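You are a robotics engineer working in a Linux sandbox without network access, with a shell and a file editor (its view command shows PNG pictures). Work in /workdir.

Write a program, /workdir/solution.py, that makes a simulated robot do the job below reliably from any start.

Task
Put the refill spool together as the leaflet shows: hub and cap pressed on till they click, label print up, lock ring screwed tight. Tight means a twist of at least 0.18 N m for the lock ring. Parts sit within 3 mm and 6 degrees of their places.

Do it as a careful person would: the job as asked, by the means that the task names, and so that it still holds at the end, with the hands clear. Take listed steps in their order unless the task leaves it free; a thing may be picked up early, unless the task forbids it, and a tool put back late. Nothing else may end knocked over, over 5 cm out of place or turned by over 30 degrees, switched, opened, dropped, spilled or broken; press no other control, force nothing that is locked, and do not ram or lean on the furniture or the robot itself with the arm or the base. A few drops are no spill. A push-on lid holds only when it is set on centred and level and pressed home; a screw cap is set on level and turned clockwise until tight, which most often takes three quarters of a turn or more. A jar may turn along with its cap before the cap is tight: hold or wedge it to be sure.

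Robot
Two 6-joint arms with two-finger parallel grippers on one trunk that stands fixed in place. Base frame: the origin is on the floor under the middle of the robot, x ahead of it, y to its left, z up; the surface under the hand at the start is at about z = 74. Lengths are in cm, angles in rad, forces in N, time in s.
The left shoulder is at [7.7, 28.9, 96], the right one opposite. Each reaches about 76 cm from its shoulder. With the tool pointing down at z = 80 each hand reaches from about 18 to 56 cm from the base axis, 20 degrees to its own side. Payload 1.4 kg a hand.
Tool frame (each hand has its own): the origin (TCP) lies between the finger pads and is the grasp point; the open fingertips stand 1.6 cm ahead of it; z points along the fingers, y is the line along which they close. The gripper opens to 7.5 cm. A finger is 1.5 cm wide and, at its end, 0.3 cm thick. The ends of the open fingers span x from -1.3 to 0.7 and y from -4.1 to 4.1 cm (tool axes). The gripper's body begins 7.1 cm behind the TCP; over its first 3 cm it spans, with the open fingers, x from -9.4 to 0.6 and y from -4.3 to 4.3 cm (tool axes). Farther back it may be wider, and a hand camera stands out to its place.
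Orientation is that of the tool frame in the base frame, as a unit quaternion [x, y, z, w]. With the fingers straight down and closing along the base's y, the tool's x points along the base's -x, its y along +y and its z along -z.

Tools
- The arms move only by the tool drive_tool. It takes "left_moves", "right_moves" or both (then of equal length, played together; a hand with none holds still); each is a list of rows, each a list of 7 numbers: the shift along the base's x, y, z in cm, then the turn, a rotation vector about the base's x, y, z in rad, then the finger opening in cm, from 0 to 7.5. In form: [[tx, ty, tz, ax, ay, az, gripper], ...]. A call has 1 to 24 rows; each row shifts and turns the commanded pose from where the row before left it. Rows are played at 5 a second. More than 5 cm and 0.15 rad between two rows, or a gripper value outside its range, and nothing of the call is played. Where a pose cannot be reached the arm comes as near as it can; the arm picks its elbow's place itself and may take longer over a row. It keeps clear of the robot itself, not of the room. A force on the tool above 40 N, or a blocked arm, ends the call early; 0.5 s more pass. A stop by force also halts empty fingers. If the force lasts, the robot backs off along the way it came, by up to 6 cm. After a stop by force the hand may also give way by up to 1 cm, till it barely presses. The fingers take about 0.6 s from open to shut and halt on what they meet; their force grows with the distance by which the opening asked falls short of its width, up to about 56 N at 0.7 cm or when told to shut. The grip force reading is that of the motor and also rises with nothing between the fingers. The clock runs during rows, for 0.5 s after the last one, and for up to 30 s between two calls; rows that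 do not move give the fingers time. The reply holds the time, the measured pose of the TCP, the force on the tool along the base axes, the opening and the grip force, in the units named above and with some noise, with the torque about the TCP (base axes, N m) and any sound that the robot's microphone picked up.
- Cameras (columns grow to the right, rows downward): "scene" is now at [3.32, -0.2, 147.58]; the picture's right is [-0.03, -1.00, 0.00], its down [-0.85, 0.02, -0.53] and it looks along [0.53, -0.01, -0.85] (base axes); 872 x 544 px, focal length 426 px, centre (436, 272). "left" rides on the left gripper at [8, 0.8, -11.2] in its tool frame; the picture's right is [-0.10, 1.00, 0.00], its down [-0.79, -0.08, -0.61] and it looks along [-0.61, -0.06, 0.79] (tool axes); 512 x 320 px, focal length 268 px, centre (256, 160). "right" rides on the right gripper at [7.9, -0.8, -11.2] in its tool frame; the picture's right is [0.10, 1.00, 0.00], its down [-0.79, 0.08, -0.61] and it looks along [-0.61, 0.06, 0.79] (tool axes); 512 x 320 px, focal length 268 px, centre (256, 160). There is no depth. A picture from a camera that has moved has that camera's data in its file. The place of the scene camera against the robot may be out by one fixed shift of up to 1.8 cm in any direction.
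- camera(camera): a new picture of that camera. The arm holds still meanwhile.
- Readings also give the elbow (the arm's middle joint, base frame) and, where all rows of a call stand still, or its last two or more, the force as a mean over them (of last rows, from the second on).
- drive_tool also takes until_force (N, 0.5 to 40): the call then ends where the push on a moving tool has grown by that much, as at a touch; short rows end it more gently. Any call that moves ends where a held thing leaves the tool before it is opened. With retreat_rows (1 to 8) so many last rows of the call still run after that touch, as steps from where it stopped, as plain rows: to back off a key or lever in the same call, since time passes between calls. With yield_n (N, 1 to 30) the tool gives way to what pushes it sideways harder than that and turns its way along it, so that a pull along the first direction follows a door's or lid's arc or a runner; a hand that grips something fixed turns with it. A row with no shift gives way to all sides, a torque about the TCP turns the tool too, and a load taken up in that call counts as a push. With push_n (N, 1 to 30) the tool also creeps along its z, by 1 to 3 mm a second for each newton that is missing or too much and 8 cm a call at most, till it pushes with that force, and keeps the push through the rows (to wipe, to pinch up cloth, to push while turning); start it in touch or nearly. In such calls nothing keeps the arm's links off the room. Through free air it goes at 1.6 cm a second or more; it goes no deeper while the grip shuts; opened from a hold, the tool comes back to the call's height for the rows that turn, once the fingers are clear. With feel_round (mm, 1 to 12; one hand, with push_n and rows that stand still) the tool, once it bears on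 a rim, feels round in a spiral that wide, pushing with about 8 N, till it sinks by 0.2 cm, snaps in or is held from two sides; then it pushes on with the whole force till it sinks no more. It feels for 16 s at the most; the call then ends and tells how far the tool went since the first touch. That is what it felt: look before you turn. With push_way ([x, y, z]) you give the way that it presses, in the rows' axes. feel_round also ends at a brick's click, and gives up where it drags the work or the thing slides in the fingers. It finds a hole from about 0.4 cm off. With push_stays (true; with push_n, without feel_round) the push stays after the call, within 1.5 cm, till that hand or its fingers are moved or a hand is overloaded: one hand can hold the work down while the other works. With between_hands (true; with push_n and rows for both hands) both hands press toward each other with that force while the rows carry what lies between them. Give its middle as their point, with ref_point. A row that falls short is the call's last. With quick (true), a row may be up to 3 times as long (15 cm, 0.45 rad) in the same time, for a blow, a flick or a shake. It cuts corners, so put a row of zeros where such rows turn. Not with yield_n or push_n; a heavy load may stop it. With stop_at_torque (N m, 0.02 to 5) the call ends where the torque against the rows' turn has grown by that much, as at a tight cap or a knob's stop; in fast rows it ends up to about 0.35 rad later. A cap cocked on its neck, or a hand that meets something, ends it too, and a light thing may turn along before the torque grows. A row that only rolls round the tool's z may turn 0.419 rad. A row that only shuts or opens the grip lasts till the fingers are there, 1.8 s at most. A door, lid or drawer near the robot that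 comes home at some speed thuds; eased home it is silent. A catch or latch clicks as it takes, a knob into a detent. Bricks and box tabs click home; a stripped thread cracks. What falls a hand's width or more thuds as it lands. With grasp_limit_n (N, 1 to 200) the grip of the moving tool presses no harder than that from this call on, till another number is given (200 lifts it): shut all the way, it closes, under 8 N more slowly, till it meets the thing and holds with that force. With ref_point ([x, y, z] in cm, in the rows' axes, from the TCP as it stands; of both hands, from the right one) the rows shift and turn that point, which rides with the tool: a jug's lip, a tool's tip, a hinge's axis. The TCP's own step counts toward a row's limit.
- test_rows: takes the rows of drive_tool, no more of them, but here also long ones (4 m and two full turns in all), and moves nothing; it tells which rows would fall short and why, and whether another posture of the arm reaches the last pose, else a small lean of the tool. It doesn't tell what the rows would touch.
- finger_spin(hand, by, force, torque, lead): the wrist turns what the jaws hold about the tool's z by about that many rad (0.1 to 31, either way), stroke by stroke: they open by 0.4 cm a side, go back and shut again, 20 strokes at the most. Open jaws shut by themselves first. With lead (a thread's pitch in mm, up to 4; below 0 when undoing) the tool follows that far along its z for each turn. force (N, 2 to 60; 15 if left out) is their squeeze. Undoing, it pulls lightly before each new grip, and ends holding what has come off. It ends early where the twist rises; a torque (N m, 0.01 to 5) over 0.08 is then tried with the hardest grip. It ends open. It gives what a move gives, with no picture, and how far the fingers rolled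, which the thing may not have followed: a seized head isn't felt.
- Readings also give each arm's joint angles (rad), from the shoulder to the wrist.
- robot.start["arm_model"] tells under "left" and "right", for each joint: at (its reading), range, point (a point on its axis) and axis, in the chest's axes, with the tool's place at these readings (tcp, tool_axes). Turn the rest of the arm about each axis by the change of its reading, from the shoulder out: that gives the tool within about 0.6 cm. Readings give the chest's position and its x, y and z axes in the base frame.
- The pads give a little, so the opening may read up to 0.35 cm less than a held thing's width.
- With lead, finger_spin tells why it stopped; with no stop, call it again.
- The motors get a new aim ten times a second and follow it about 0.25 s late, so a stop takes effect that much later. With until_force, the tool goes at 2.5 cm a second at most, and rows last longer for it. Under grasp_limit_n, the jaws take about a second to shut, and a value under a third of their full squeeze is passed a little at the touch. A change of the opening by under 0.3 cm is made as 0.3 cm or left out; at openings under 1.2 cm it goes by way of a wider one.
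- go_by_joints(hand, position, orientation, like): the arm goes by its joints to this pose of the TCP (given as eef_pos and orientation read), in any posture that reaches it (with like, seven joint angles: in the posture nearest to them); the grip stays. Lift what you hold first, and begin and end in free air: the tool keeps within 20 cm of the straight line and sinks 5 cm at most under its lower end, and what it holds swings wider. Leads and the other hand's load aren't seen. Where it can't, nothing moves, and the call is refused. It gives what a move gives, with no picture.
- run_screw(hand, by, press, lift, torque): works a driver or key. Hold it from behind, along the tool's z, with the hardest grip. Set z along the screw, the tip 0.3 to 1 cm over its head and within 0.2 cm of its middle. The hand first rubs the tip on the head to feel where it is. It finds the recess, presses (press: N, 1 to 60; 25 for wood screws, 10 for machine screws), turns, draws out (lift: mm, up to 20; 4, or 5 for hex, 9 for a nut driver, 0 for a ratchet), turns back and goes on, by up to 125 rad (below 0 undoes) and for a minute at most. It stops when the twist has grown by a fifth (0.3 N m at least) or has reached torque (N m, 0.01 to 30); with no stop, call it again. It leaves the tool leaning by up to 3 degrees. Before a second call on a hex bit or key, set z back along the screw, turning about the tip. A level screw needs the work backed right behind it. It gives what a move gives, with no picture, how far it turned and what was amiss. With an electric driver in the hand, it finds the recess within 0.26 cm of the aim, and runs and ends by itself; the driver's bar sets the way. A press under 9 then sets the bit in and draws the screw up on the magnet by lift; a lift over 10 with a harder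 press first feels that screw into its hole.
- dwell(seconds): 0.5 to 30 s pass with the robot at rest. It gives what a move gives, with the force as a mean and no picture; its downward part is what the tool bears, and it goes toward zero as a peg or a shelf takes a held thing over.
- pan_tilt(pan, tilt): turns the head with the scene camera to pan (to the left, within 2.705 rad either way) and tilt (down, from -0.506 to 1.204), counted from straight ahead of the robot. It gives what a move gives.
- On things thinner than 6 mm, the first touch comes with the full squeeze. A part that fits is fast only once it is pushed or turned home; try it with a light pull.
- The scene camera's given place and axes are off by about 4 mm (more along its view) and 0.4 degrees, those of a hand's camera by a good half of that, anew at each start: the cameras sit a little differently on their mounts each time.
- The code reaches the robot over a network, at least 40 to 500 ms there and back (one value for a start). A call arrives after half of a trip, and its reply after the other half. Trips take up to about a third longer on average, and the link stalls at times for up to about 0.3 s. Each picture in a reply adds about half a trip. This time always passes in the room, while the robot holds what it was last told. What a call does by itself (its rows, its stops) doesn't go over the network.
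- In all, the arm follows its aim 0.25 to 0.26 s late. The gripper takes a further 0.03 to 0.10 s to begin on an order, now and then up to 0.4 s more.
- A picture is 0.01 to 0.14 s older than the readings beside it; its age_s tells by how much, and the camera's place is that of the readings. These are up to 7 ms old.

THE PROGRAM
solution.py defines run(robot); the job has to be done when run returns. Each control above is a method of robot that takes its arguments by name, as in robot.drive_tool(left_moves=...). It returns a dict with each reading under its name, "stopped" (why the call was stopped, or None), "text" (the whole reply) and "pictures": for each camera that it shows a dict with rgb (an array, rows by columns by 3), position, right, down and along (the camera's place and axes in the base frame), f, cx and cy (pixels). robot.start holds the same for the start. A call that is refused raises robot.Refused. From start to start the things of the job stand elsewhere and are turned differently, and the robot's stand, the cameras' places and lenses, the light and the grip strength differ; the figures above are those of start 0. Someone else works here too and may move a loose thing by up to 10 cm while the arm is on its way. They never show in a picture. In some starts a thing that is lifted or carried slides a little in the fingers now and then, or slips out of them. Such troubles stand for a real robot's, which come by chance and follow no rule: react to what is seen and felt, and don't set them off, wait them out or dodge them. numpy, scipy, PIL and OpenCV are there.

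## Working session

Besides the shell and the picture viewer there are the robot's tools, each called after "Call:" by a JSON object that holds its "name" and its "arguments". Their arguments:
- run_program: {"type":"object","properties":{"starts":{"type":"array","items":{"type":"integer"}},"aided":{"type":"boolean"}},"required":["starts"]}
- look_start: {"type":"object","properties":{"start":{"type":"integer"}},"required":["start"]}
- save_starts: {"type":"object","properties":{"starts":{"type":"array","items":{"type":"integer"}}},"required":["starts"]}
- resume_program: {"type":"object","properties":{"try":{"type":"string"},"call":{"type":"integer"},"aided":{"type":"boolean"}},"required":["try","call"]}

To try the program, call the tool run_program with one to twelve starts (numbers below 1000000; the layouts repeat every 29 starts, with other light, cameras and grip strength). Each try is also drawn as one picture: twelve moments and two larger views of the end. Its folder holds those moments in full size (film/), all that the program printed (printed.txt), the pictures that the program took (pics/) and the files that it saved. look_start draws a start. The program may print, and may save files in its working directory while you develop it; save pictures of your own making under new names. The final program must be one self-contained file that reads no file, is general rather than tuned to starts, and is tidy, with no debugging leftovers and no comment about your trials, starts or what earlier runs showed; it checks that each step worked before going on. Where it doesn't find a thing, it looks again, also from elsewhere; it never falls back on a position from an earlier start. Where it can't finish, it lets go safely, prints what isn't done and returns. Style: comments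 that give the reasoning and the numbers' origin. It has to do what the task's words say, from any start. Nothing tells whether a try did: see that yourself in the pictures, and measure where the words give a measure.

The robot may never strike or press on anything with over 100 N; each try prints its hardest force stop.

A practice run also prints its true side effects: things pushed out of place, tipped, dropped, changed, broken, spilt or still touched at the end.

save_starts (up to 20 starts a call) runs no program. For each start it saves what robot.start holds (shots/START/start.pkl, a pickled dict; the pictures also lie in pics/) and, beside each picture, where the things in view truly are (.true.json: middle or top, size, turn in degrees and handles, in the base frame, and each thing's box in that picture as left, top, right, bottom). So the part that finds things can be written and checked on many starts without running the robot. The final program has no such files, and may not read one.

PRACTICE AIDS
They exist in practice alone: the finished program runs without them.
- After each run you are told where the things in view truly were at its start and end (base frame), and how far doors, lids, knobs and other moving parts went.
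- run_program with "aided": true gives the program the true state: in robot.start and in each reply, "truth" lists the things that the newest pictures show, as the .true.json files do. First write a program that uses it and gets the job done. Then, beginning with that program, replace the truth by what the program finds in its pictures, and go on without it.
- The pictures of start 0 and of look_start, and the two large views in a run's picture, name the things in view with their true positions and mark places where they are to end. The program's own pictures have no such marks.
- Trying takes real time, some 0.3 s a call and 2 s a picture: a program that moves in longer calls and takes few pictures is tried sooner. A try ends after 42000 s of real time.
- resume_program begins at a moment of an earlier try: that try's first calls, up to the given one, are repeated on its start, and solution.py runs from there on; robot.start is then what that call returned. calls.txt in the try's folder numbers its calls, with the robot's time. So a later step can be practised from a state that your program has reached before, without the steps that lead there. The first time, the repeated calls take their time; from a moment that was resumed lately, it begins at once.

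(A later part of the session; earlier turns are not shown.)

```bash
cd /workdir && head -c 29000 src/50_job.py
```

```text
# ---------------------------------------------------------------------------
# The job.
# ---------------------------------------------------------------------------

TABLE = 74.
STAND = 2.2         # the flange tray's stands, the highest thing of the trays
HIGH = 88.          # the TCP of an empty hand passes over everything so high
SEEN = .45          # the least score that counts as a sighting
TILTS = -.63, .7    # leaning farther, the gripper's body or camera nears the table

# How each part is held: how far off its axis, its width there, the height of
# the fingertips over its underside, the opening beforehand, the squeeze (N),
# and whether the fingertips feel their way down to what lies under them.
Hold = namedtuple("Hold", "offset width tip opening squeeze feel")
HOLDS = {
    LOWER: Hold(0, 3.86, PLATE, 6., 200, True),
    HUB: Hold(0, 5., 1.8, 7.5, 200, False),
    REFILL: Hold(4.3, 3.75, 2.4, 5.5, 200, False),
    UPPER: Hold(4.55, 4.9, 0, 6.1, 200, True),
    LABEL: Hold(3.15, 2.1, 0, 3.3, 20, True),
    RING: Hold(0, 5.48, .8, 6.8, 200, False),
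    CARTRIDGE: Hold(0, 2.9, 3.2, 5., 20, False),
    CAP: Hold(0, 3.76, 1.1, 6., 200, False)}

# The height of each part's underside in the finished spool.
SEATS = {LOWER: 0, HUB: .4, REFILL: .4, UPPER: 4.2, LABEL: 4.6, RING: 4.8, CARTRIDGE: .4, CAP: 5.4}

# The table within reach is mapped in cells, at half a tray's height.
CELL = .5
MAP = np.dstack(np.broadcast_arrays(
    *np.meshgrid(np.arange(20, 74, CELL), np.arange(-62, 62, CELL)), TABLE + .6))


def hand_points(opening):
    """Points over the fingers, the gripper's body and its camera."""
    fingers = sum(finger_edges(opening, np.array([NIB[2], .8, 0, -1.5, -3, -5])), ())
    body = [(x, y, -7.1) for x in np.linspace(-9.4, .6, 6) for y in np.linspace(-4.3, 4.3, 5)]
    camera = [(x, y, z) for x, z in ((6, -9), (8.5, -8.5), (10.5, -10), (11, -12))
              for y in (-3, -1, 1, 3)]
    return np.concatenate([*fingers, body, camera])


def grasp(part, pose, yaw, tilt, side):
    """The tool's pose that takes the part, closing square to its axis."""
    hold, R = HOLDS[part], tool_axes(yaw, tilt)
    R = swing(R[:, 1], R[:, 1] - pose.axis * (R[:, 1] @ pose.axis)) @ R
    if tumbled(pose):       # the fingertips reach past its axis
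        nib = pose.raised(hold.tip).p + .7 * R[:, 2]
    else:                   # a finger's end is 1.1 cm wide, so one corner may hang lower
        nib = pose.raised(hold.tip + .55 * abs(R[:, 0] @ pose.axis)).p + side * hold.offset * R[:, 1]
    return Pose(nib - R @ NIB, R)


def table_map(view, colour):
    """Which places of the table have the colour."""
    found = (sample(view.coloured(colour), view.project(MAP)) > .5).astype(np.uint8)
    return cv2.morphologyEx(found, cv2.MORPH_CLOSE, np.ones((3, 3)))


def level(pose):
    return Pose(pose.p, swing(pose.axis, UP) @ pose.R)


def apart(a, b):
    return float(np.linalg.norm((a.p - b.p)[:2]))


def tumbled(pose):
    return pose.axis[2] < .5


def resting(part, place, R):
    """The part, turned as R, with its middle over the place and its lowest point on it."""
    pose = Pose(place - R[:, 2] * [1, 1, 0] * part.height / 2, R)
    return pose.moved(UP * (place[2] - part.extent(pose)[0]))


def postures(part):
    """How a part may lie: upright, leaning on something, on its side, upside down."""
    ways = np.pi / 2 + np.arange(12) * np.pi / 6
    found = [(0, 0), *product((.3, .65), ways[::2])]
    if part is CARTRIDGE:       # its two ends are alike
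        found += product([np.pi / 2], ways[:6])
    elif part.radius < 3:
        found += [*product([np.pi / 2], ways), (np.pi, 0)]
    return [turn(np.cross(UP, heading(way)) * lean) for lean, way in found]


class Job:
    def __init__(self, robot):
        self.robot, self.ear = robot, Ear()
        self.arms = [Arm(robot, side, self.ear) for side in ("left", "right")]
        self.arm = self.arms[0]         # the one at work; the other is parked
        self.where = {}                 # each part's pose as last seen
        self.fitted = []                # the parts of the spool so far
        self.strayed = set()            # parts that may lie anyhow, after a mishap
        self.unconfirmed = {}           # sightings that no hand camera has borne out
        self.held = None                # the part in the hand
        self.in_hand = Pose()           # its pose in the tool frame
        self.tried = []                 # (part, yaw) of the grasps so far
        self.table = None               # the scene camera's latest view
        self.rims = np.zeros((0, 2))    # points along the trays' rims

    # -- Finding things ------------------------------------------------------

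    def park(self, arm):
        """Off to its side, where it hides nothing from the scene camera."""
        side = np.sign(arm.base[1])
        spot = Pose([25, 50 * side, 98], tool_axes(.8 * side))
        if arm.miss(spot)[0] > 4:
            arm.travel(spot, HIGH + 5)

    def use(self, arm):
        if arm is not self.arm:
            self.park(self.arm)
            self.arm = arm

    def seek(self, view, part, centre, reach):
        """Search for a loose part as it is laid out, then as it may have fallen."""
        def right_flange(pose):
            """Only the lower flange is closed in the middle."""
            if part is UPPER and LOWER in self.where:
                return apart(pose, self.where[LOWER]) > 3.5 or pose.p[2] > TABLE + 3
            middle = pose(polar(.8, np.arange(8.), PLATE))[None]
            closed = view.share(view.coloured("dark"), middle)[0] > .5
            return not part.windows or closed == (part is LOWER)

        # Table and tray floors are 0.4 cm apart, which one search covers.
        floors = [(np.r_[centre[:2], TABLE + height], reach) for height in (.2, STAND)]
        floors = floors[::-1] if part in (UPPER, LABEL) else floors
        if self.fitted:
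            floors.append((self.where[self.widest].raised(self.widest.height).p, 7))
        best = Sighting(None, 0.)
        for k, (posture, (place, far)) in enumerate(product(postures(part), floors)):
            usual = k == 0 and part not in self.strayed
            lean = .01 if usual and part is not CAP else .15
            seen = view.search(part, resting(part, place, posture), far,
                               [1, 1, .3, lean, lean, .3], right_flange)
            best = better(best, seen, .03)
            if best.score > (.55 if usual else .8 if part.radius > 3 else .95):
                break
            self.strayed.add(part)
        return best

    def survey(self, parts):
        """Find the spool, the trays and these parts roughly, by the scene camera."""
        for arm in self.arms:
            self.park(arm)
        picture = self.robot.camera(camera="scene")["pictures"]["scene"]
        view = self.table = View(picture, camera_pose(picture))
        if self.fitted:
            self.spot_spool(view)
        for part in parts:
            self.where.pop(part, None)
            seen = self.seek(view, part, MAP.mean((0, 1)), (26, 60))
            log('survey', part, seen)
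            # The leaflet's drawings look like the parts. A sighting that has
            # led nowhere once is not followed again.
            doubted = self.unconfirmed.get(part) if part in self.strayed else None
            if seen.score > SEEN and not (doubted and apart(seen.pose, doubted) < 2):
                self.where[part] = self.unconfirmed[part] = seen.pose
        trays, _ = cv2.findContours(table_map(view, "green"), cv2.RETR_EXTERNAL,
                                    cv2.CHAIN_APPROX_NONE)
        edges = np.zeros(MAP.shape[:2], np.uint8)
        cv2.polylines(edges, [np.int32(cv2.boxPoints(cv2.minAreaRect(tray)).round())
                              for tray in trays if cv2.contourArea(tray) > 600], True, 1)
        self.rims = MAP[edges > 0][:, :2]

    def hunt(self, part):
        """Search the table with the hand cameras for what the scene camera misses."""
        for arm, bearing, far in product(self.arms, (-.9, -.3, .3, .9), (22, 38)):
            self.use(arm)
            over = np.r_[(arm.base + far * heading(bearing))[:2], HIGH + 4]
            arm.travel(Pose(over, tool_axes(bearing, .2)), HIGH)
            seen = self.seek(self.view(), part, over + 9 * heading(bearing), 15)
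            log('hunt', part, seen)
            if seen.score > .65:
                self.where[part] = seen.pose
                return
        raise Setback(f"the {part.name} is nowhere to be seen")

    def view(self, part=None):
        """A hand picture, with the load and the parts near this one as what may hide."""
        view = self.arm.view()
        view.solids = [(other, pose) for other, pose in self.where.items()
                       if part and other is not self.held and apart(pose, self.where[part]) < 16]
        if self.held:
            self.check_load(view)
            view.solids.append((self.held, self.arm.tool @ self.in_hand))
        return view

    def spot(self, view, part, close=False):
        """Find a part near where it was; tells how far it has moved."""
        before, loose = self.where[part], part not in self.fitted
        # The cap is small enough to lean on a tray's rim.
        lean = .15 if loose and (part is CAP or part in self.strayed) else .01
        spread = [1, 1, .4, lean, lean, .3]
        seen = view.refine(part, before, spread) if close else Sighting(before, 0.)
        for reach in (2, 12):
            if seen.score < .7:
                seen = better(seen, view.search(part, before, reach, spread))
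        if loose and seen.score < (.6 if part not in self.strayed else .8 if close else .95):
            self.strayed.add(part)
            seen = better(seen, self.seek(view, part, before.p, 12), .03)
        log('spot', part, seen)
        if seen.score < SEEN:
            raise Setback(f"the {part.name} is not in sight")
        self.unconfirmed.pop(part, None)
        if part is LOWER and seen.score > .8 and lean < .1 and view is not self.table:
            self.arm.learn_level(seen.pose.axis)
        self.where[part] = seen.pose if angle(seen.pose.axis, UP) > .06 else level(seen.pose)
        return apart(seen.pose, before)

    def calibrate(self, arm):
        """Learn how the hand is turned, from the lower flange seen from two places."""
        self.use(arm)
        expected, last = np.r_[self.where[LOWER].p[:2], TABLE], None
        for side in (-1, 1, -1, 1):
            yaw = arm.bearing(self.where[LOWER].p)
            R = tool_axes(yaw, .35)
            offset = 5 * side * R[:, 1] - 9 * heading(yaw) + UP * 12
            arm.travel(arm.in_reach(Pose(self.where[LOWER].p + offset, R)), HIGH)
            seen = arm.view().search(LOWER, self.where[LOWER], 13, [1, 1, .8, .06, .06, .3])
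            log('calib', LOWER, seen)
            if seen.score < .6:
                continue
            own = arm.tool.inv @ seen.pose
            arm.learn_level(seen.pose.axis)
            self.where[LOWER] = level(arm.tool @ own)
            if last:
                q, read, before = last
                levers = arm.skew(q) @ read.R @ before.p, arm.tool.R @ own.p
                gap = arm.read.p + levers[1] - read.p - levers[0]
                if np.linalg.norm(gap[:2]) < 1.5:       # else it was moved meanwhile
                    arm.learn_heading(q, levers[0], arm.q, levers[1], gap)
                    gap = expected - (arm.tool @ own).p
                    arm.shift = arm.shift + (gap if np.linalg.norm(gap) < 3.5 else UP * gap[2])
                    self.where[LOWER] = level(arm.tool @ own)
                    log('zeros', np.degrees(rotvec(arm.skew(arm.q))), arm.shift)
                    return
            last = arm.q, arm.read, own
        raise Setback(f"the {arm.side} hand's camera does not find the lower flange")

    @property
    def widest(self):
        """The topmost wide part of the spool."""
        return [part for part in self.fitted if part.radius > 6][-1]

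    def shift_spool(self, shift, but=None):
        for part in self.fitted:
            if part is not but:
                self.where[part] = self.where[part].moved(shift)

    def spot_spool(self, view, close=False):
        """Find the spool by its widest part, then by its hub's neck."""
        widest = self.widest
        before = self.where[widest]
        view.riders = [(part, self.where[part].p[2] - before.p[2]) for part in self.fitted
                       if SEATS[part] + part.height > SEATS[widest] + widest.height]
        moved = self.spot(view, widest, close)
        view.riders = []
        self.shift_spool(self.where[widest].p - before.p, but=widest)
        view.solids += [(part, self.where[part]) for part in self.fitted]
        if widest is not LOWER and CAP not in self.fitted and view is not self.table:
            seen = view.refine(HUB, self.where[HUB], [.15, .15, .03, .002, .002, .01], (4, 2.5, 2))
            log('neck', HUB, seen)
            if seen.score > SEEN:
                self.where[HUB] = Pose(np.r_[seen.pose.p[:2], self.where[HUB].p[2]])
        return moved

    def spot_through(self, view):
        """A wide load hides all of the spool but the neck, seen through its hole."""
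        view.solids += [(part, self.where[part]) for part in self.fitted]
        spread = [.4, .4, .15, .002, .002, .01]
        shifts = np.array([(x, y, 0) for x, y in product(np.arange(-.6, .61, .1), repeat=2)])
        seen = better(view.refine(HUB, self.where[HUB], spread),
                      view.refine(HUB, view.likeliest(HUB, [self.where[HUB]], shifts), spread))
        log('through', HUB, seen, seen.pose.p - self.where[HUB].p)
        if seen.score > SEEN:
            self.shift_spool(seen.pose.p - self.where[HUB].p)

    def seat(self, part):
        """The middle of the part's underside once it is fitted."""
        guide = HUB if HUB in self.fitted else LOWER
        return self.where[guide].p + UP * (SEATS[part] - SEATS[guide])

    def check_load(self, view):
        """See that the part is still in the hand, and how it sits there."""
        part, tool = self.held, self.arm.tool
        if self.arm.opening < HOLDS[part].width - .6:
            raise Setback(f"the {part.name} has slipped out of the fingers")
        spread = [.3, .3, .3, .04, .04, .04]
        seen = view.refine(part, tool @ self.in_hand, spread)
        if seen.score < .8:
            # It can only have slid along the pads, or turned between them.
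            turned = [tool @ Pose(NIB, turn([0, a, 0])) @ self.in_hand.moved(-NIB)
                      for a in np.arange(-.5, .51, .1)]
            slides = np.array(list(product(np.arange(-1.2, 1.21, .2), repeat=2))) @ tool.R.T[::2]
            seen = better(seen, view.refine(part, view.likeliest(part, turned, slides), spread), .05)
        log('load', part, seen, (tool.inv @ seen.pose).p - self.in_hand.p)
        if seen.score > SEEN:
            # Sightings are averaged, unless the part has slid.
            now = tool.inv @ seen.pose
            slid = (np.linalg.norm(now.p - self.in_hand.p) > .4
                    or angle(now.axis, self.in_hand.axis) > .05)
            self.in_hand = now if slid else between(self.in_hand, now, .6)

    # -- Planning ------------------------------------------------------------

    def headroom(self, points, skip=(), margin=.8):
        """How far the points clear the tops of the parts under them."""
        room = 9.
        for part, pose in self.where.items():
            over = np.linalg.norm((points - pose.p)[:, :2], axis=1) < part.radius + margin
            if part not in skip and over.any():
                room = min(room, points[over, 2].min() - part.extent(pose)[1])
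        return room

    def falls_short(self, arm):
        """An arm this far from the spool can only hand a part on."""
        return bool(self.fitted) and np.linalg.norm((self.where[LOWER].p - arm.base)[:2]) > 50

    def choose_grasp(self, part):
        """The arm, yaw, tilt and side that take the part most nearly upright."""
        pose, hold, options = self.where[part], HOLDS[part], []
        for arm in self.arms:
            bearing = arm.bearing(pose.p)
            yaws = bearing + np.arange(-1.75, 1.8, .25)
            for yaw, side in product(yaws, (-1, 1)[:1 + (hold.offset > 0)]):
                askew = abs(heading(yaw + np.pi / 2) @ pose.axis)
                if tumbled(pose) and askew > .2:
                    continue
                upright = grasp(part, pose, yaw, 0, side)
                cost = (.04 * abs(yaw - bearing) + .002 * np.linalg.norm(pose.p - arm.base)
                        + self.falls_short(arm) + askew
                        + sum(.15 for p, y in self.tried if p is part and abs(wrap(yaw - y)) < .6))
                # Fingers that reach low keep away from the trays' rims.
                tips = upright(NIB + np.outer([-.5, -.35, .35, .5], [0, hold.opening, 0]))
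                if tips[0, 2] < TABLE + 1.6 and len(self.rims):
                    gap = np.linalg.norm(tips[:, None, :2] - self.rims, axis=-1).min()
                    cost += .3 * max(2.5 - gap, 0)
                square = np.arctan2(-pose.axis @ heading(yaw), pose.axis[2])
                options += [(cost + abs(wrap(tilt - square)), arm, yaw, tilt, side)
                            for tilt in np.linspace(*TILTS, 20)]
        # What the part itself rests on is no obstacle.
        skip = [part] + (self.fitted if part.extent(pose)[0] > TABLE + 3 else [])
        for _, arm, *way in sorted(options, key=lambda option: option[0]):
            tool = grasp(part, pose, *way)
            if (self.headroom(tool(hand_points(hold.opening)), skip) > .3
                    and arm.joints_for(tool.moved(UP * 3)) is not None
                    and arm.joints_for(tool) is not None):
                return arm, way
        raise Setback(f"the {part.name} lies where no hand can take it")

    def safe_height(self, goal):
        """The lowest height of the TCP at which hand and load pass to the goal."""
        start, part = self.arm.tool, self.held
        points = hand_points(self.arm.opening)
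        if part:
            rim = polar(np.array([[.5], [1]]) * part.radius, np.arange(24) * np.pi / 12, 0)
            points = np.r_[points, self.in_hand(rim.reshape(-1, 3))]
        room = 9.
        for share in np.linspace(0, 1, 15):
            tool = between(start, goal, share)
            placed = Pose(np.r_[tool.p[:2], TABLE], tool.R)(points)
            room = min(room, self.headroom(placed, [part], 2.), placed[:, 2].min() - TABLE - STAND)
        return TABLE - room + 2

    @property
    def slant(self):
        """How far the hand has to lean for its load to be upright."""
        return np.arctan2(-self.in_hand.axis[0], -self.in_hand.axis[2])

    def righted(self):
        """The load turned upright. Where the hand cannot lean so far, it is turned
        to within 0.35 rad of that, from where it settles, or else on its side."""
        slant = self.slant
        if abs(slant) < TILTS[1] + .05:
            return level(self.arm.tool @ self.in_hand)
        while abs(slant) > 1:
            slant -= np.copysign(np.pi / 2, slant)
        return Pose(R=tool_axes(0, np.clip(slant, *TILTS))) @ self.in_hand

    def choose_set_down(self, place, rise, skip=(), spin=None):
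        """A pose of the load at the place, to which the arm can lower it."""
        arm, now, options = self.arm, self.righted(), []
        points = hand_points(arm.opening + 1)
        turns = (np.arange(-np.pi, np.pi, .15) if spin is None
                 else spin - now.spin + np.arange(6) * SECTOR)
        for a in turns:
            pose = resting(self.held, place, turn(UP * a) @ now.R)
            tool = pose @ self.in_hand.inv
            q = arm.joints_for(tool, 1.5)
            if (q is not None and arm.joints_for(tool.moved(UP * rise)) is not None
                    and self.headroom(tool(points), [self.held, *skip]) > 1):
                strain = abs(q[5]) + .5 * abs(q[5] - arm.q[5]) + abs(q[4] - np.pi / 2)
                if tumbled(pose):       # with its top toward the arm it can be stood up
                    strain += 6 * pose.axis @ heading(arm.bearing(place))
                options.append((strain, pose))
        if not options:
            raise Setback(f"the {self.held.name} cannot be set down there")
        return min(options, key=lambda option: option[0])[1]

    def free_site(self, part):
        """Bare table within the upright reach of both arms, or near that."""
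        def distance(point):
            return np.linalg.norm((MAP - point)[..., :2], axis=-1)
        free = table_map(self.table, "wood")
        for other in sorted(self.where, key=lambda other: other is not part):
            free[distance(self.where[other].p) < other.radius + 1] = other is part
        room = cv2.distanceTransform(np.pad(free, 1), cv2.DIST_L2, 5)[1:-1, 1:-1] * CELL - part.radius
        far = np.max([distance(arm.base) for arm in self.arms], 0)
        merit = np.minimum(room, 3) + .3 * np.minimum(room, 13 - part.radius) - .5 * np.maximum(far - 43, 0)
        merit[room < .5] = -99
        return np.r_[MAP.reshape(-1, 3)[merit.argmax(), :2], TABLE]

    # -- Taking and leaving --------------------------------------------------

    def approach(self, part):
        """Bring the open hand just over the part; tells the pose that takes it."""
        hold = HOLDS[part]
        for _ in range(5):
            arm, (yaw, tilt, side) = self.choose_grasp(part)
            self.use(arm)
            before = self.where[part]
            sight = grasp(part, before, yaw, np.clip(tilt, 0, .35), side)
            arm.travel(arm.in_reach(sight.moved(UP * 8 - 2.5 * heading(yaw))), HIGH)
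            if self.spot(self.view(part), part) > 3 or angle(self.where[part].axis, before.axis) > .25:
                continue
            tool = grasp(part, self.where[part], yaw, tilt, side)
            if arm.joints_for(tool, 0) is None:
                continue
            # A last look from just over it, as it may have been moved meanwhile.
            over = part.extent(self.where[part])[1] - tool(NIB)[2] + .55 * abs(tool.R[2, 0]) + 1.3
            before, arm.grip = self.where[part], hold.opening
            arm.move(arm.in_reach(tool.moved(UP * (over + .7))), step=2)
            arm.settle(arm.in_reach(tool.moved(UP * over)))
            if (self.spot(self.view(part), part, close=True) < .8
                    and angle(self.where[part].axis, before.axis) < .25):
                tool = grasp(part, self.where[part], yaw, tilt, side)
                arm.line_up(tool.moved(UP * (over - .8)), .15)
                self.tried.append((part, yaw))
                log('grasp', [yaw, tilt, side])
                return tool
        raise Setback(f"the {part.name} does not stay in its place")

    def pick(self, part):
        if part not in self.where:
            self.hunt(part)
        goal = self.approach(part)
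        arm, hold = self.arm, HOLDS[part]
        if arm.descend(goal, .7) > (.7 if tumbled(self.where[part]) else .35):
            raise Setback(f"the fingers were stopped above the {part.name}")
        if hold.feel:
            arm.descend(goal.moved(-UP * 1.2), .3, 3.5)
        log('state', arm.tool.p - goal.p)
        # Shut gently first, so that the part slides to the middle unjammed.
        arm.set_grip(0, grasp_limit_n=7)
        arm.set_grip(0, grasp_limit_n=hold.squeeze)
        log('shut')
        if abs(arm.opening - hold.width + .1) > .4:
            raise Setback(f"the fingers missed the {part.name}")
        self.held, self.in_hand = part, arm.tool.inv @ self.where[part]
        self.in_hand.p[1] = np.sign(self.in_hand.p[1]) * hold.offset
        arm.rise(arm.tool.p[2] + 2.5, 1.)
        self.view()

    def fetch(self, part):
        """Take a part so that it can be fitted. If it has fallen over, if only the
        far arm reaches it, or if a finger would meet the neck before a flat part
        is over it, it is first set down better."""
        for _ in range(4):
            self.pick(part)
            deep = part in (UPPER, LABEL) and self.in_hand.inv(NIB)[2] < -.6
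            if abs(self.slant) < TILTS[1] + .05 and not self.falls_short(self.arm) and not deep:
                return
            log('aside', self.slant, deep)
            self.put_aside()
        raise Setback(f"there is no good hold on the {part.name}")

    def release(self, wider):
        """Open the fingers by so much and lift them clear."""
        arm, part = self.arm, self.held
        arm.ease()
        pose = arm.tool @ self.in_hand
        self.where[part] = pose if tumbled(pose) else level(pose)
        arm.set_grip(HOLDS[part].width + wider)
        self.held = None
        arm.rise(arm.tool.p[2] + 3.5, 1.)
        arm.grip = 7.5

    def put_aside(self):
        """Set the load down on a free place of the table."""
        arm, part = self.arm, self.held
        goal = self.choose_set_down(self.free_site(part), 4) @ self.in_hand.inv
        arm.travel(goal.moved(UP * 2.5), self.safe_height(goal), 2.5)
        self.view()
        arm.descend(goal.moved(-UP * 1.5))
        self.release(1.)
        self.spot(self.view(part), part, close=True)
```

```bash
cd /workdir && cat src/60_steps.py
```

```text
    # -- Putting parts on the spool ------------------------------------------

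    def over_spool(self, R, height, aside=0.):
        """The tool's pose that holds the load, turned as R, over the spool's
        axis; height is its underside's over its seat."""
        tool = Pose(self.seat(self.held) + UP * height, R) @ self.in_hand.inv
        return tool.moved(aside * np.sign(self.in_hand.p[1]) * unit(tool.R[:, 1] * [1, 1, 0]))

    def top(self):
        return max(self.where[part].p[2] + part.height for part in self.fitted)

    def take_aim(self):
        """See load and spool in one picture, so that the camera's errors cancel.
        Tells whether the spool is about where it was."""
        view = self.view()
        if self.held.radius > 4:
            self.spot_through(view)
            return True
        return self.spot_spool(view, close=True) < .5

    def bring_over(self, part, spin=None):
        """Carry the load over the spool; tells how it is turned, and the height
        over its seat at which it meets the spool's top."""
        arm = self.arm
        top = max(SEATS[p] + p.height for p in self.fitted) - SEATS[part]
        for _ in range(4):
            R = self.choose_set_down(self.seat(part), top + 3, self.fitted, spin).R
            # A wide load hides the spool, so that is seen from beside it first.
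            sight = self.over_spool(R, top + 3, (part.radius + 3) * (part.radius > 4))
            arm.travel(sight, self.safe_height(sight), 2.5)
            if self.spot_spool(self.view()) > 3:
                continue
            arm.settle(self.over_spool(R, top + 1.5))
            if self.take_aim():
                return R, top
        raise Setback("the spool does not stay in its place")

    def slide_on(self, part, stop):
        """Lower the load till its underside is stop (cm) over its seat."""
        arm = self.arm
        R, top = self.bring_over(part)
        if part is RING:
            # The thread draws the ring straight as it takes; against a hard
            # grip that jerk would pop the hub off.
            arm.set_grip(0, grasp_limit_n=8)
        # The refill passes the neck freely and is aimed over the hub's shoulder.
        hover = top + (-1.2 if part is REFILL else .5)
        # The chamfers catch about 2.5 mm. After a miss it looks again, and
        # then tries round about, in case the camera errs.
        for aside in np.array([(0, 0, 0), (0, 0, 0), (.2, 0, 0), (-.1, .17, 0), (-.1, -.17, 0)]):
            arm.line_up(self.over_spool(R, top + .7), .15, self.in_hand.p)
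            arm.descend(self.over_spool(R, hover + .2), point=self.in_hand.p)
            self.take_aim()
            arm.line_up(self.over_spool(R, hover).moved(aside), .08, self.in_hand.p)
            log('aim', part)
            left = arm.descend(self.over_spool(R, stop).moved(aside), point=self.in_hand.p)
            log('state', left)
            if left < .45:
                return
            arm.ease()
            arm.rise(self.over_spool(R, hover + 1).p[2], 1.)
        raise Setback(f"the {part.name} does not slide on")

    def hook(self, part):
        """A finger is in the hole of a flat part, so it cannot be threaded on
        level: its far side is dipped over the hub's neck, then it is let go."""
        arm = self.arm
        R, top = self.bring_over(part, self.where[LOWER].spin if part is UPPER else None)
        away = np.sign(self.in_hand.p[1]) * unit(self.over_spool(R, 0).R[:, 1] * [1, 1, 0])
        lean = .16
        R = turn(np.cross(UP, away) * lean) @ R
        low = top + .15 - 2.1 * lean        # the hole's near edge stays over the neck
        arm.settle(self.over_spool(R, low + 1.4, .2))
        self.take_aim()
        point = self.in_hand.p
        arm.line_up(self.over_spool(R, low + .6, .2), point=point)
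        log('aim', part)
        left = arm.descend(self.over_spool(R, low, .2), .4, 3, point)
        log('state', left)
        # Drawn back till the hole's far edge lies against the neck.
        for _ in range(3):
            if (self.over_spool(R, low, -.2)(point) - arm.tool(point)) @ away < -.1:
                arm.nudge(self.over_spool(R, low, -.2), 0, point)
        self.release(.6)

    def press(self):
        """Push harder and harder till the snap fit is heard to take."""
        arm = self.arm
        for force in (10, 20, 30):
            if self.ear.unsnapped:
                arm.push(force)
                log('press')
        # The last newtons under the arm's own stop at 40 N.
        for _ in range(4):
            if self.ear.unsnapped and arm.force[2] < 35 and not arm.reply["stopped"]:
                arm.drive([np.r_[-UP * .2, 0, 0, 0]] * 3 + [np.zeros(6)] * 3)
                log('press')
        arm.ease()

    def put_on(self, part):
        if part in (UPPER, LABEL):
            return self.hook(part)
        if part in (HUB, CAP):
            self.ear.unsnapped = True
        # Refill and cartridge are let go well on their way, before a finger
        # meets the hub; the ring's thread takes 0.9 cm over its seat.
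        self.slide_on(part, {HUB: 0, REFILL: 2.4, RING: .75, CARTRIDGE: 3., CAP: .2}[part])
        if part is HUB:
            self.press()
        elif part is RING:
            self.arm.push(6)
            log('state')
        self.release(.4 if part is REFILL else 1.5)

    def inspect(self, part):
        """Look at the spool from above; tells whether the part sits on it."""
        arm, before = self.arm, dict(self.where)
        R = tool_axes(arm.bearing(self.seat(part)))
        over = np.r_[self.seat(part)[:2], self.where[LOWER].p[2] + 13] + 2 * R[:, 0]
        arm.grip = 7.5
        arm.travel(arm.in_reach(Pose(over, R)), over[2] - 2)
        view = self.view()
        others = [other for other in self.fitted if other is not part]
        high = .9 * (part is RING)          # it is not screwed down yet
        self.where[part] = Pose(self.seat(part) + UP * high, self.where[part].R)
        self.fitted = others + [part]
        try:
            self.spot_spool(view)
            # In its bore the cartridge can only be off in height.
            side, lean = (.01, .002) if part is CARTRIDGE else (.4, .08)
            guess = Pose(self.seat(part) + UP * high, self.where[part].R)
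            seen = view.refine(part, guess, [side, side, .4, lean, lean, .1])
            off = seen.pose.p - self.seat(part) - UP * high
            log('inspect', part, seen, off)
            # The task's 3 mm and 6 degrees; the cap's lower edge is not told
            # from the ring's around it, so its click has the last word.
            slack = 2.5 if part is CAP else 1
            seated = (seen.score > .6 and np.linalg.norm(off[:2]) < .3 * slack
                      and abs(off[2]) < .4 * slack and angle(seen.pose.axis, UP) < .1
                      and (part not in (REFILL, UPPER) or view.score(HUB, self.where[HUB]) > SEEN))
        except Setback:
            seated = False
        if not seated:
            self.fitted, self.where = others, before
        return seated

    def press_home(self, yaw):
        """Press with the fingertips on the top of the hub, ring or cap."""
        arm = self.arm
        part, opening = next((part, opening) for part, opening in ((CAP, 0), (RING, 4.4), (HUB, 3.2))
                             if part in self.fitted)
        R = tool_axes(yaw)

        def goal(height):
            return Pose(self.where[part].raised(part.height + height).p - R @ NIB, R)
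        arm.travel(goal(4), goal(4).p[2])
        self.spot_spool(self.view())
        arm.set_grip(opening, grasp_limit_n=200)
        arm.move(goal(1.5), step=2)
        arm.line_up(goal(.6))
        arm.descend(goal(-.7))
        self.press()
        arm.rise(goal(3).p[2], 1.)
        arm.grip = 7.5

    # -- The lock ring -------------------------------------------------------

    def see_ring(self, yaw):
        """Come down over the ring on the hub; tells how far it is over its seat."""
        arm = self.arm
        if self.ear.unsnapped:      # a hub that has popped would turn with the ring
            self.press_home(yaw)
        for _ in range(3):
            goal = grasp(RING, self.where[RING], yaw, 0, 0).moved(UP * 2.5)
            arm.grip = 7.5
            arm.travel(goal, self.safe_height(goal) if apart(arm.tool, goal) > 3 else goal.p[2])
            arm.settle(goal.moved(-UP * .6))
            view = self.view()
            if self.spot_spool(view, close=True) < 1.5:
                break
        seat = self.seat(RING)
        guess = Pose(np.r_[seat[:2], self.where[RING].p[2]])
        seen = view.refine(RING, guess, [.2, .2, .4, .05, .05, .1])
        log('ring', RING, seen, seen.pose.p - seat)
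        if seen.score < .6:
            raise Setback("the lock ring is not in sight on the hub")
        self.where[RING] = level(seen.pose)
        return seen.pose.p[2] - seat[2]

    def turn_ring(self, yaw, by, firmly=False):
        """One stroke clockwise; tells whether the twist ended it."""
        arm = self.arm
        goal = grasp(RING, self.where[RING], yaw, 0, 0)
        arm.line_up(goal.moved(UP), .15)
        if arm.descend(goal, .6) > .35:
            raise Setback("the fingers were stopped above the lock ring")
        # A light grip cannot pry the hub off.
        arm.set_grip(0, grasp_limit_n=12)
        if abs(arm.opening - HOLDS[RING].width) > .4:
            raise Setback("the fingers missed the lock ring")
        if firmly:
            arm.set_grip(0, grasp_limit_n=200)
            arm.push(8, np.zeros((4, 6)))
            stopped = arm.push(8, arm.roll(by, .08), stop_at_torque=TWIST)
        else:
            stopped = arm.push(8, arm.roll(by, .13), stop_at_torque=.1)
        log('state', by)
        arm.ease()
        arm.set_grip(7.5)
        arm.rise(arm.tool.p[2] + 2.5, 1.)
        return "torque" in str(stopped)

    def run_ring_down(self):
        """Long strokes of one hand, for as long as they get the ring down."""
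        arm, gaps = self.arm, [9, 9]
        for _ in range(12):
            ring = self.where[RING]
            yaws = [yaw for yaw in arm.bearing(ring.p) + np.arange(-2.1, 2.11, .1)
                    if arm.joints_for(grasp(RING, ring, yaw, 0, 0).moved(UP * 2.5)) is not None]
            if len(yaws) < 8:
                raise Setback("the spool is too far off to turn its ring")
            gaps.append(self.see_ring(yaws[-2]))
            if gaps[-1] < .06 or gaps[-1] > gaps[-3] - .1:
                break
            # No farther than to its seat, past which the spool would wander.
            by = min(yaws[-2] - yaws[1], 2 * np.pi * gaps[-1] / PITCH)
            stopped = self.turn_ring(yaws[-2], by)
            if gaps[-1] < .3 and (stopped or by < yaws[-2] - yaws[1]):
                break

    def ledge(self, arm, yaw):
        """The pose in which shut fingers, leaning in from the arm's side, rest
        on the lower flange where it stands out from under the refill."""
        out = heading(yaw + np.copysign(np.pi / 2, arm.base[1]))
        R = turn(np.cross(UP, out) * .7) @ tool_axes(yaw)
        return Pose(self.where[LOWER].p + out * 6.6 + UP * (PLATE + .12) - R @ NIB, R)

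    def hold_down(self, arm):
        """Pin the spool to the table; tells the hand's yaw."""
        for yaw in (0, .3, -.3, .6, -.6):
            pose = self.ledge(arm, yaw)
            if (self.headroom(pose(hand_points(2)), self.fitted, 2.) > 1
                    and arm.joints_for(pose) is not None
                    and arm.joints_for(pose.raised(-8).moved(UP * 2), 0) is not None):
                break
        else:
            raise Setback("there is no room to hold the spool")
        self.use(arm)
        arm.grip = 7.5
        arm.travel(self.ledge(arm, yaw).raised(-8).moved(UP * 2), HIGH)
        self.spot_spool(self.view())
        arm.set_grip(0, grasp_limit_n=20)
        arm.settle(self.ledge(arm, yaw).raised(-3).moved(UP * .7))
        self.spot_spool(self.view(), close=True)
        pose = self.ledge(arm, yaw)
        arm.settle(pose.moved(UP * 1.3))
        arm.line_up(pose.moved(UP * .6))
        arm.descend(pose.moved(-UP * .6), .4, 3)
        log('state', arm.tool.p - pose.p)
        arm.push(15, push_stays=True)
        log('state', arm.tool.p - pose.p)
        return yaw

    def tighten(self):
        """The spool slips on the table at about the twist that is asked for,
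        so the other hand holds it for the last part of a turn."""
        arm = self.arm
        other = self.arms[arm is self.arms[0]]
        try:
            yaw = self.hold_down(other) + .3
            self.arm = arm
            for _ in range(12):
                down = self.see_ring(yaw) < .25
                if self.turn_ring(yaw, .64, down) and down and not self.ear.unsnapped:
                    return
            raise Setback("the lock ring does not get tight")
        finally:
            self.arm = arm
            if other.tool.p[2] < HIGH:
                other.drive(np.zeros((1, 6)))
                other.ease()
                other.move(other.tool.raised(-7).moved(UP), step=1.5)
                other.grip = 7.5
            self.park(other)

    # -- The leaflet's steps -------------------------------------------------

    def prepare(self):
        self.survey(PARTS)
        if LOWER not in self.where:
            self.hunt(LOWER)
        for arm in self.arms[::-1]:
            self.calibrate(arm)

    def fit(self, part):
        """One step of the leaflet, taken up at whatever stage it was left."""
        if part is LOWER:
            # The spool is built where both hands reach it upright.
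            self.pick(LOWER)
            self.put_aside()
            self.fitted = [LOWER]
            return
        if part not in self.fitted:
            there = part in self.where and apart(self.where[part], self.where[LOWER]) < 1.5
            if not (there and self.inspect(part)):
                self.fetch(part)
                self.put_on(part)
                if not self.inspect(part):
                    raise Setback(f"the {part.name} has not come to sit on its place")
        if part is RING:
            self.run_ring_down()
            self.tighten()
        if self.ear.unsnapped:
            self.press_home(self.arm.bearing(self.seat(part)))
        if self.ear.unsnapped:
            if part in (HUB, CAP):      # it is taken off, to be set on afresh
                self.fitted.remove(part)
                self.pick(part)
            raise Setback(f"the {'cap' if part is CAP else 'hub'} does not click")

    def free_hand(self):
        """Put down what the hand still holds, and lift it clear."""
        arm = self.arm
        arm.drive(np.zeros((3, 6)))
        arm.ease()
        if self.held and arm.opening > HOLDS[self.held].width - .6:
            arm.rise(self.safe_height(arm.tool), 1.)
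            self.put_aside()
        self.held = None
        arm.set_grip(arm.opening + 1)
        arm.rise(HIGH)
        arm.grip = 7.5

    def persist(self, step, *parts):
        """Take a step; after a setback, look the table over and try again."""
        for tries_left in range(TRIES - 1, -1, -1):
            try:
                if tries_left < TRIES - 1:
                    self.free_hand()
                    loose = [part for part in parts if part not in self.fitted]
                    self.strayed.update(loose)
                    self.survey(loose)
                return step(*parts)
            except (Setback, self.robot.Refused) as setback:
                log('SETBACK', setback)
                if not tries_left:
                    raise Setback(setback) from None
                print(f"Trying again: {setback}.")

    def withdraw(self):
        """End with both hands empty and clear of the work."""
        for move in (self.free_hand, self.let_go, *(partial(self.park, arm) for arm in self.arms)):
            try:
                move()
            except (Setback, self.robot.Refused) as setback:
                print(f"While withdrawing: {setback}.")

    def let_go(self):
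        """The last resort for a load with no free place: down where it is."""
        if self.held:
            self.arm.descend(Pose(np.r_[self.arm.tool.p[:2], TABLE], self.arm.tool.R), 1.)
            self.release(1.)


PITCH = .3          # of the ring's thread: 0.9 cm in three turns
TWIST = .35         # N m; twice the 0.18 asked, as the reading has the joints' friction in it
TRIES = 6


def run(robot):
    job, done = Job(robot), []
    try:
        job.persist(job.prepare)
        for part in PARTS:
            job.persist(job.fit, part)
            done.append(part)
        print("The spool is put together.")
    except Setback as setback:
        left = ", ".join(part.name for part in PARTS if part not in done)
        print(f"Not done: {left}; {setback}.")
    finally:
        job.withdraw()
```

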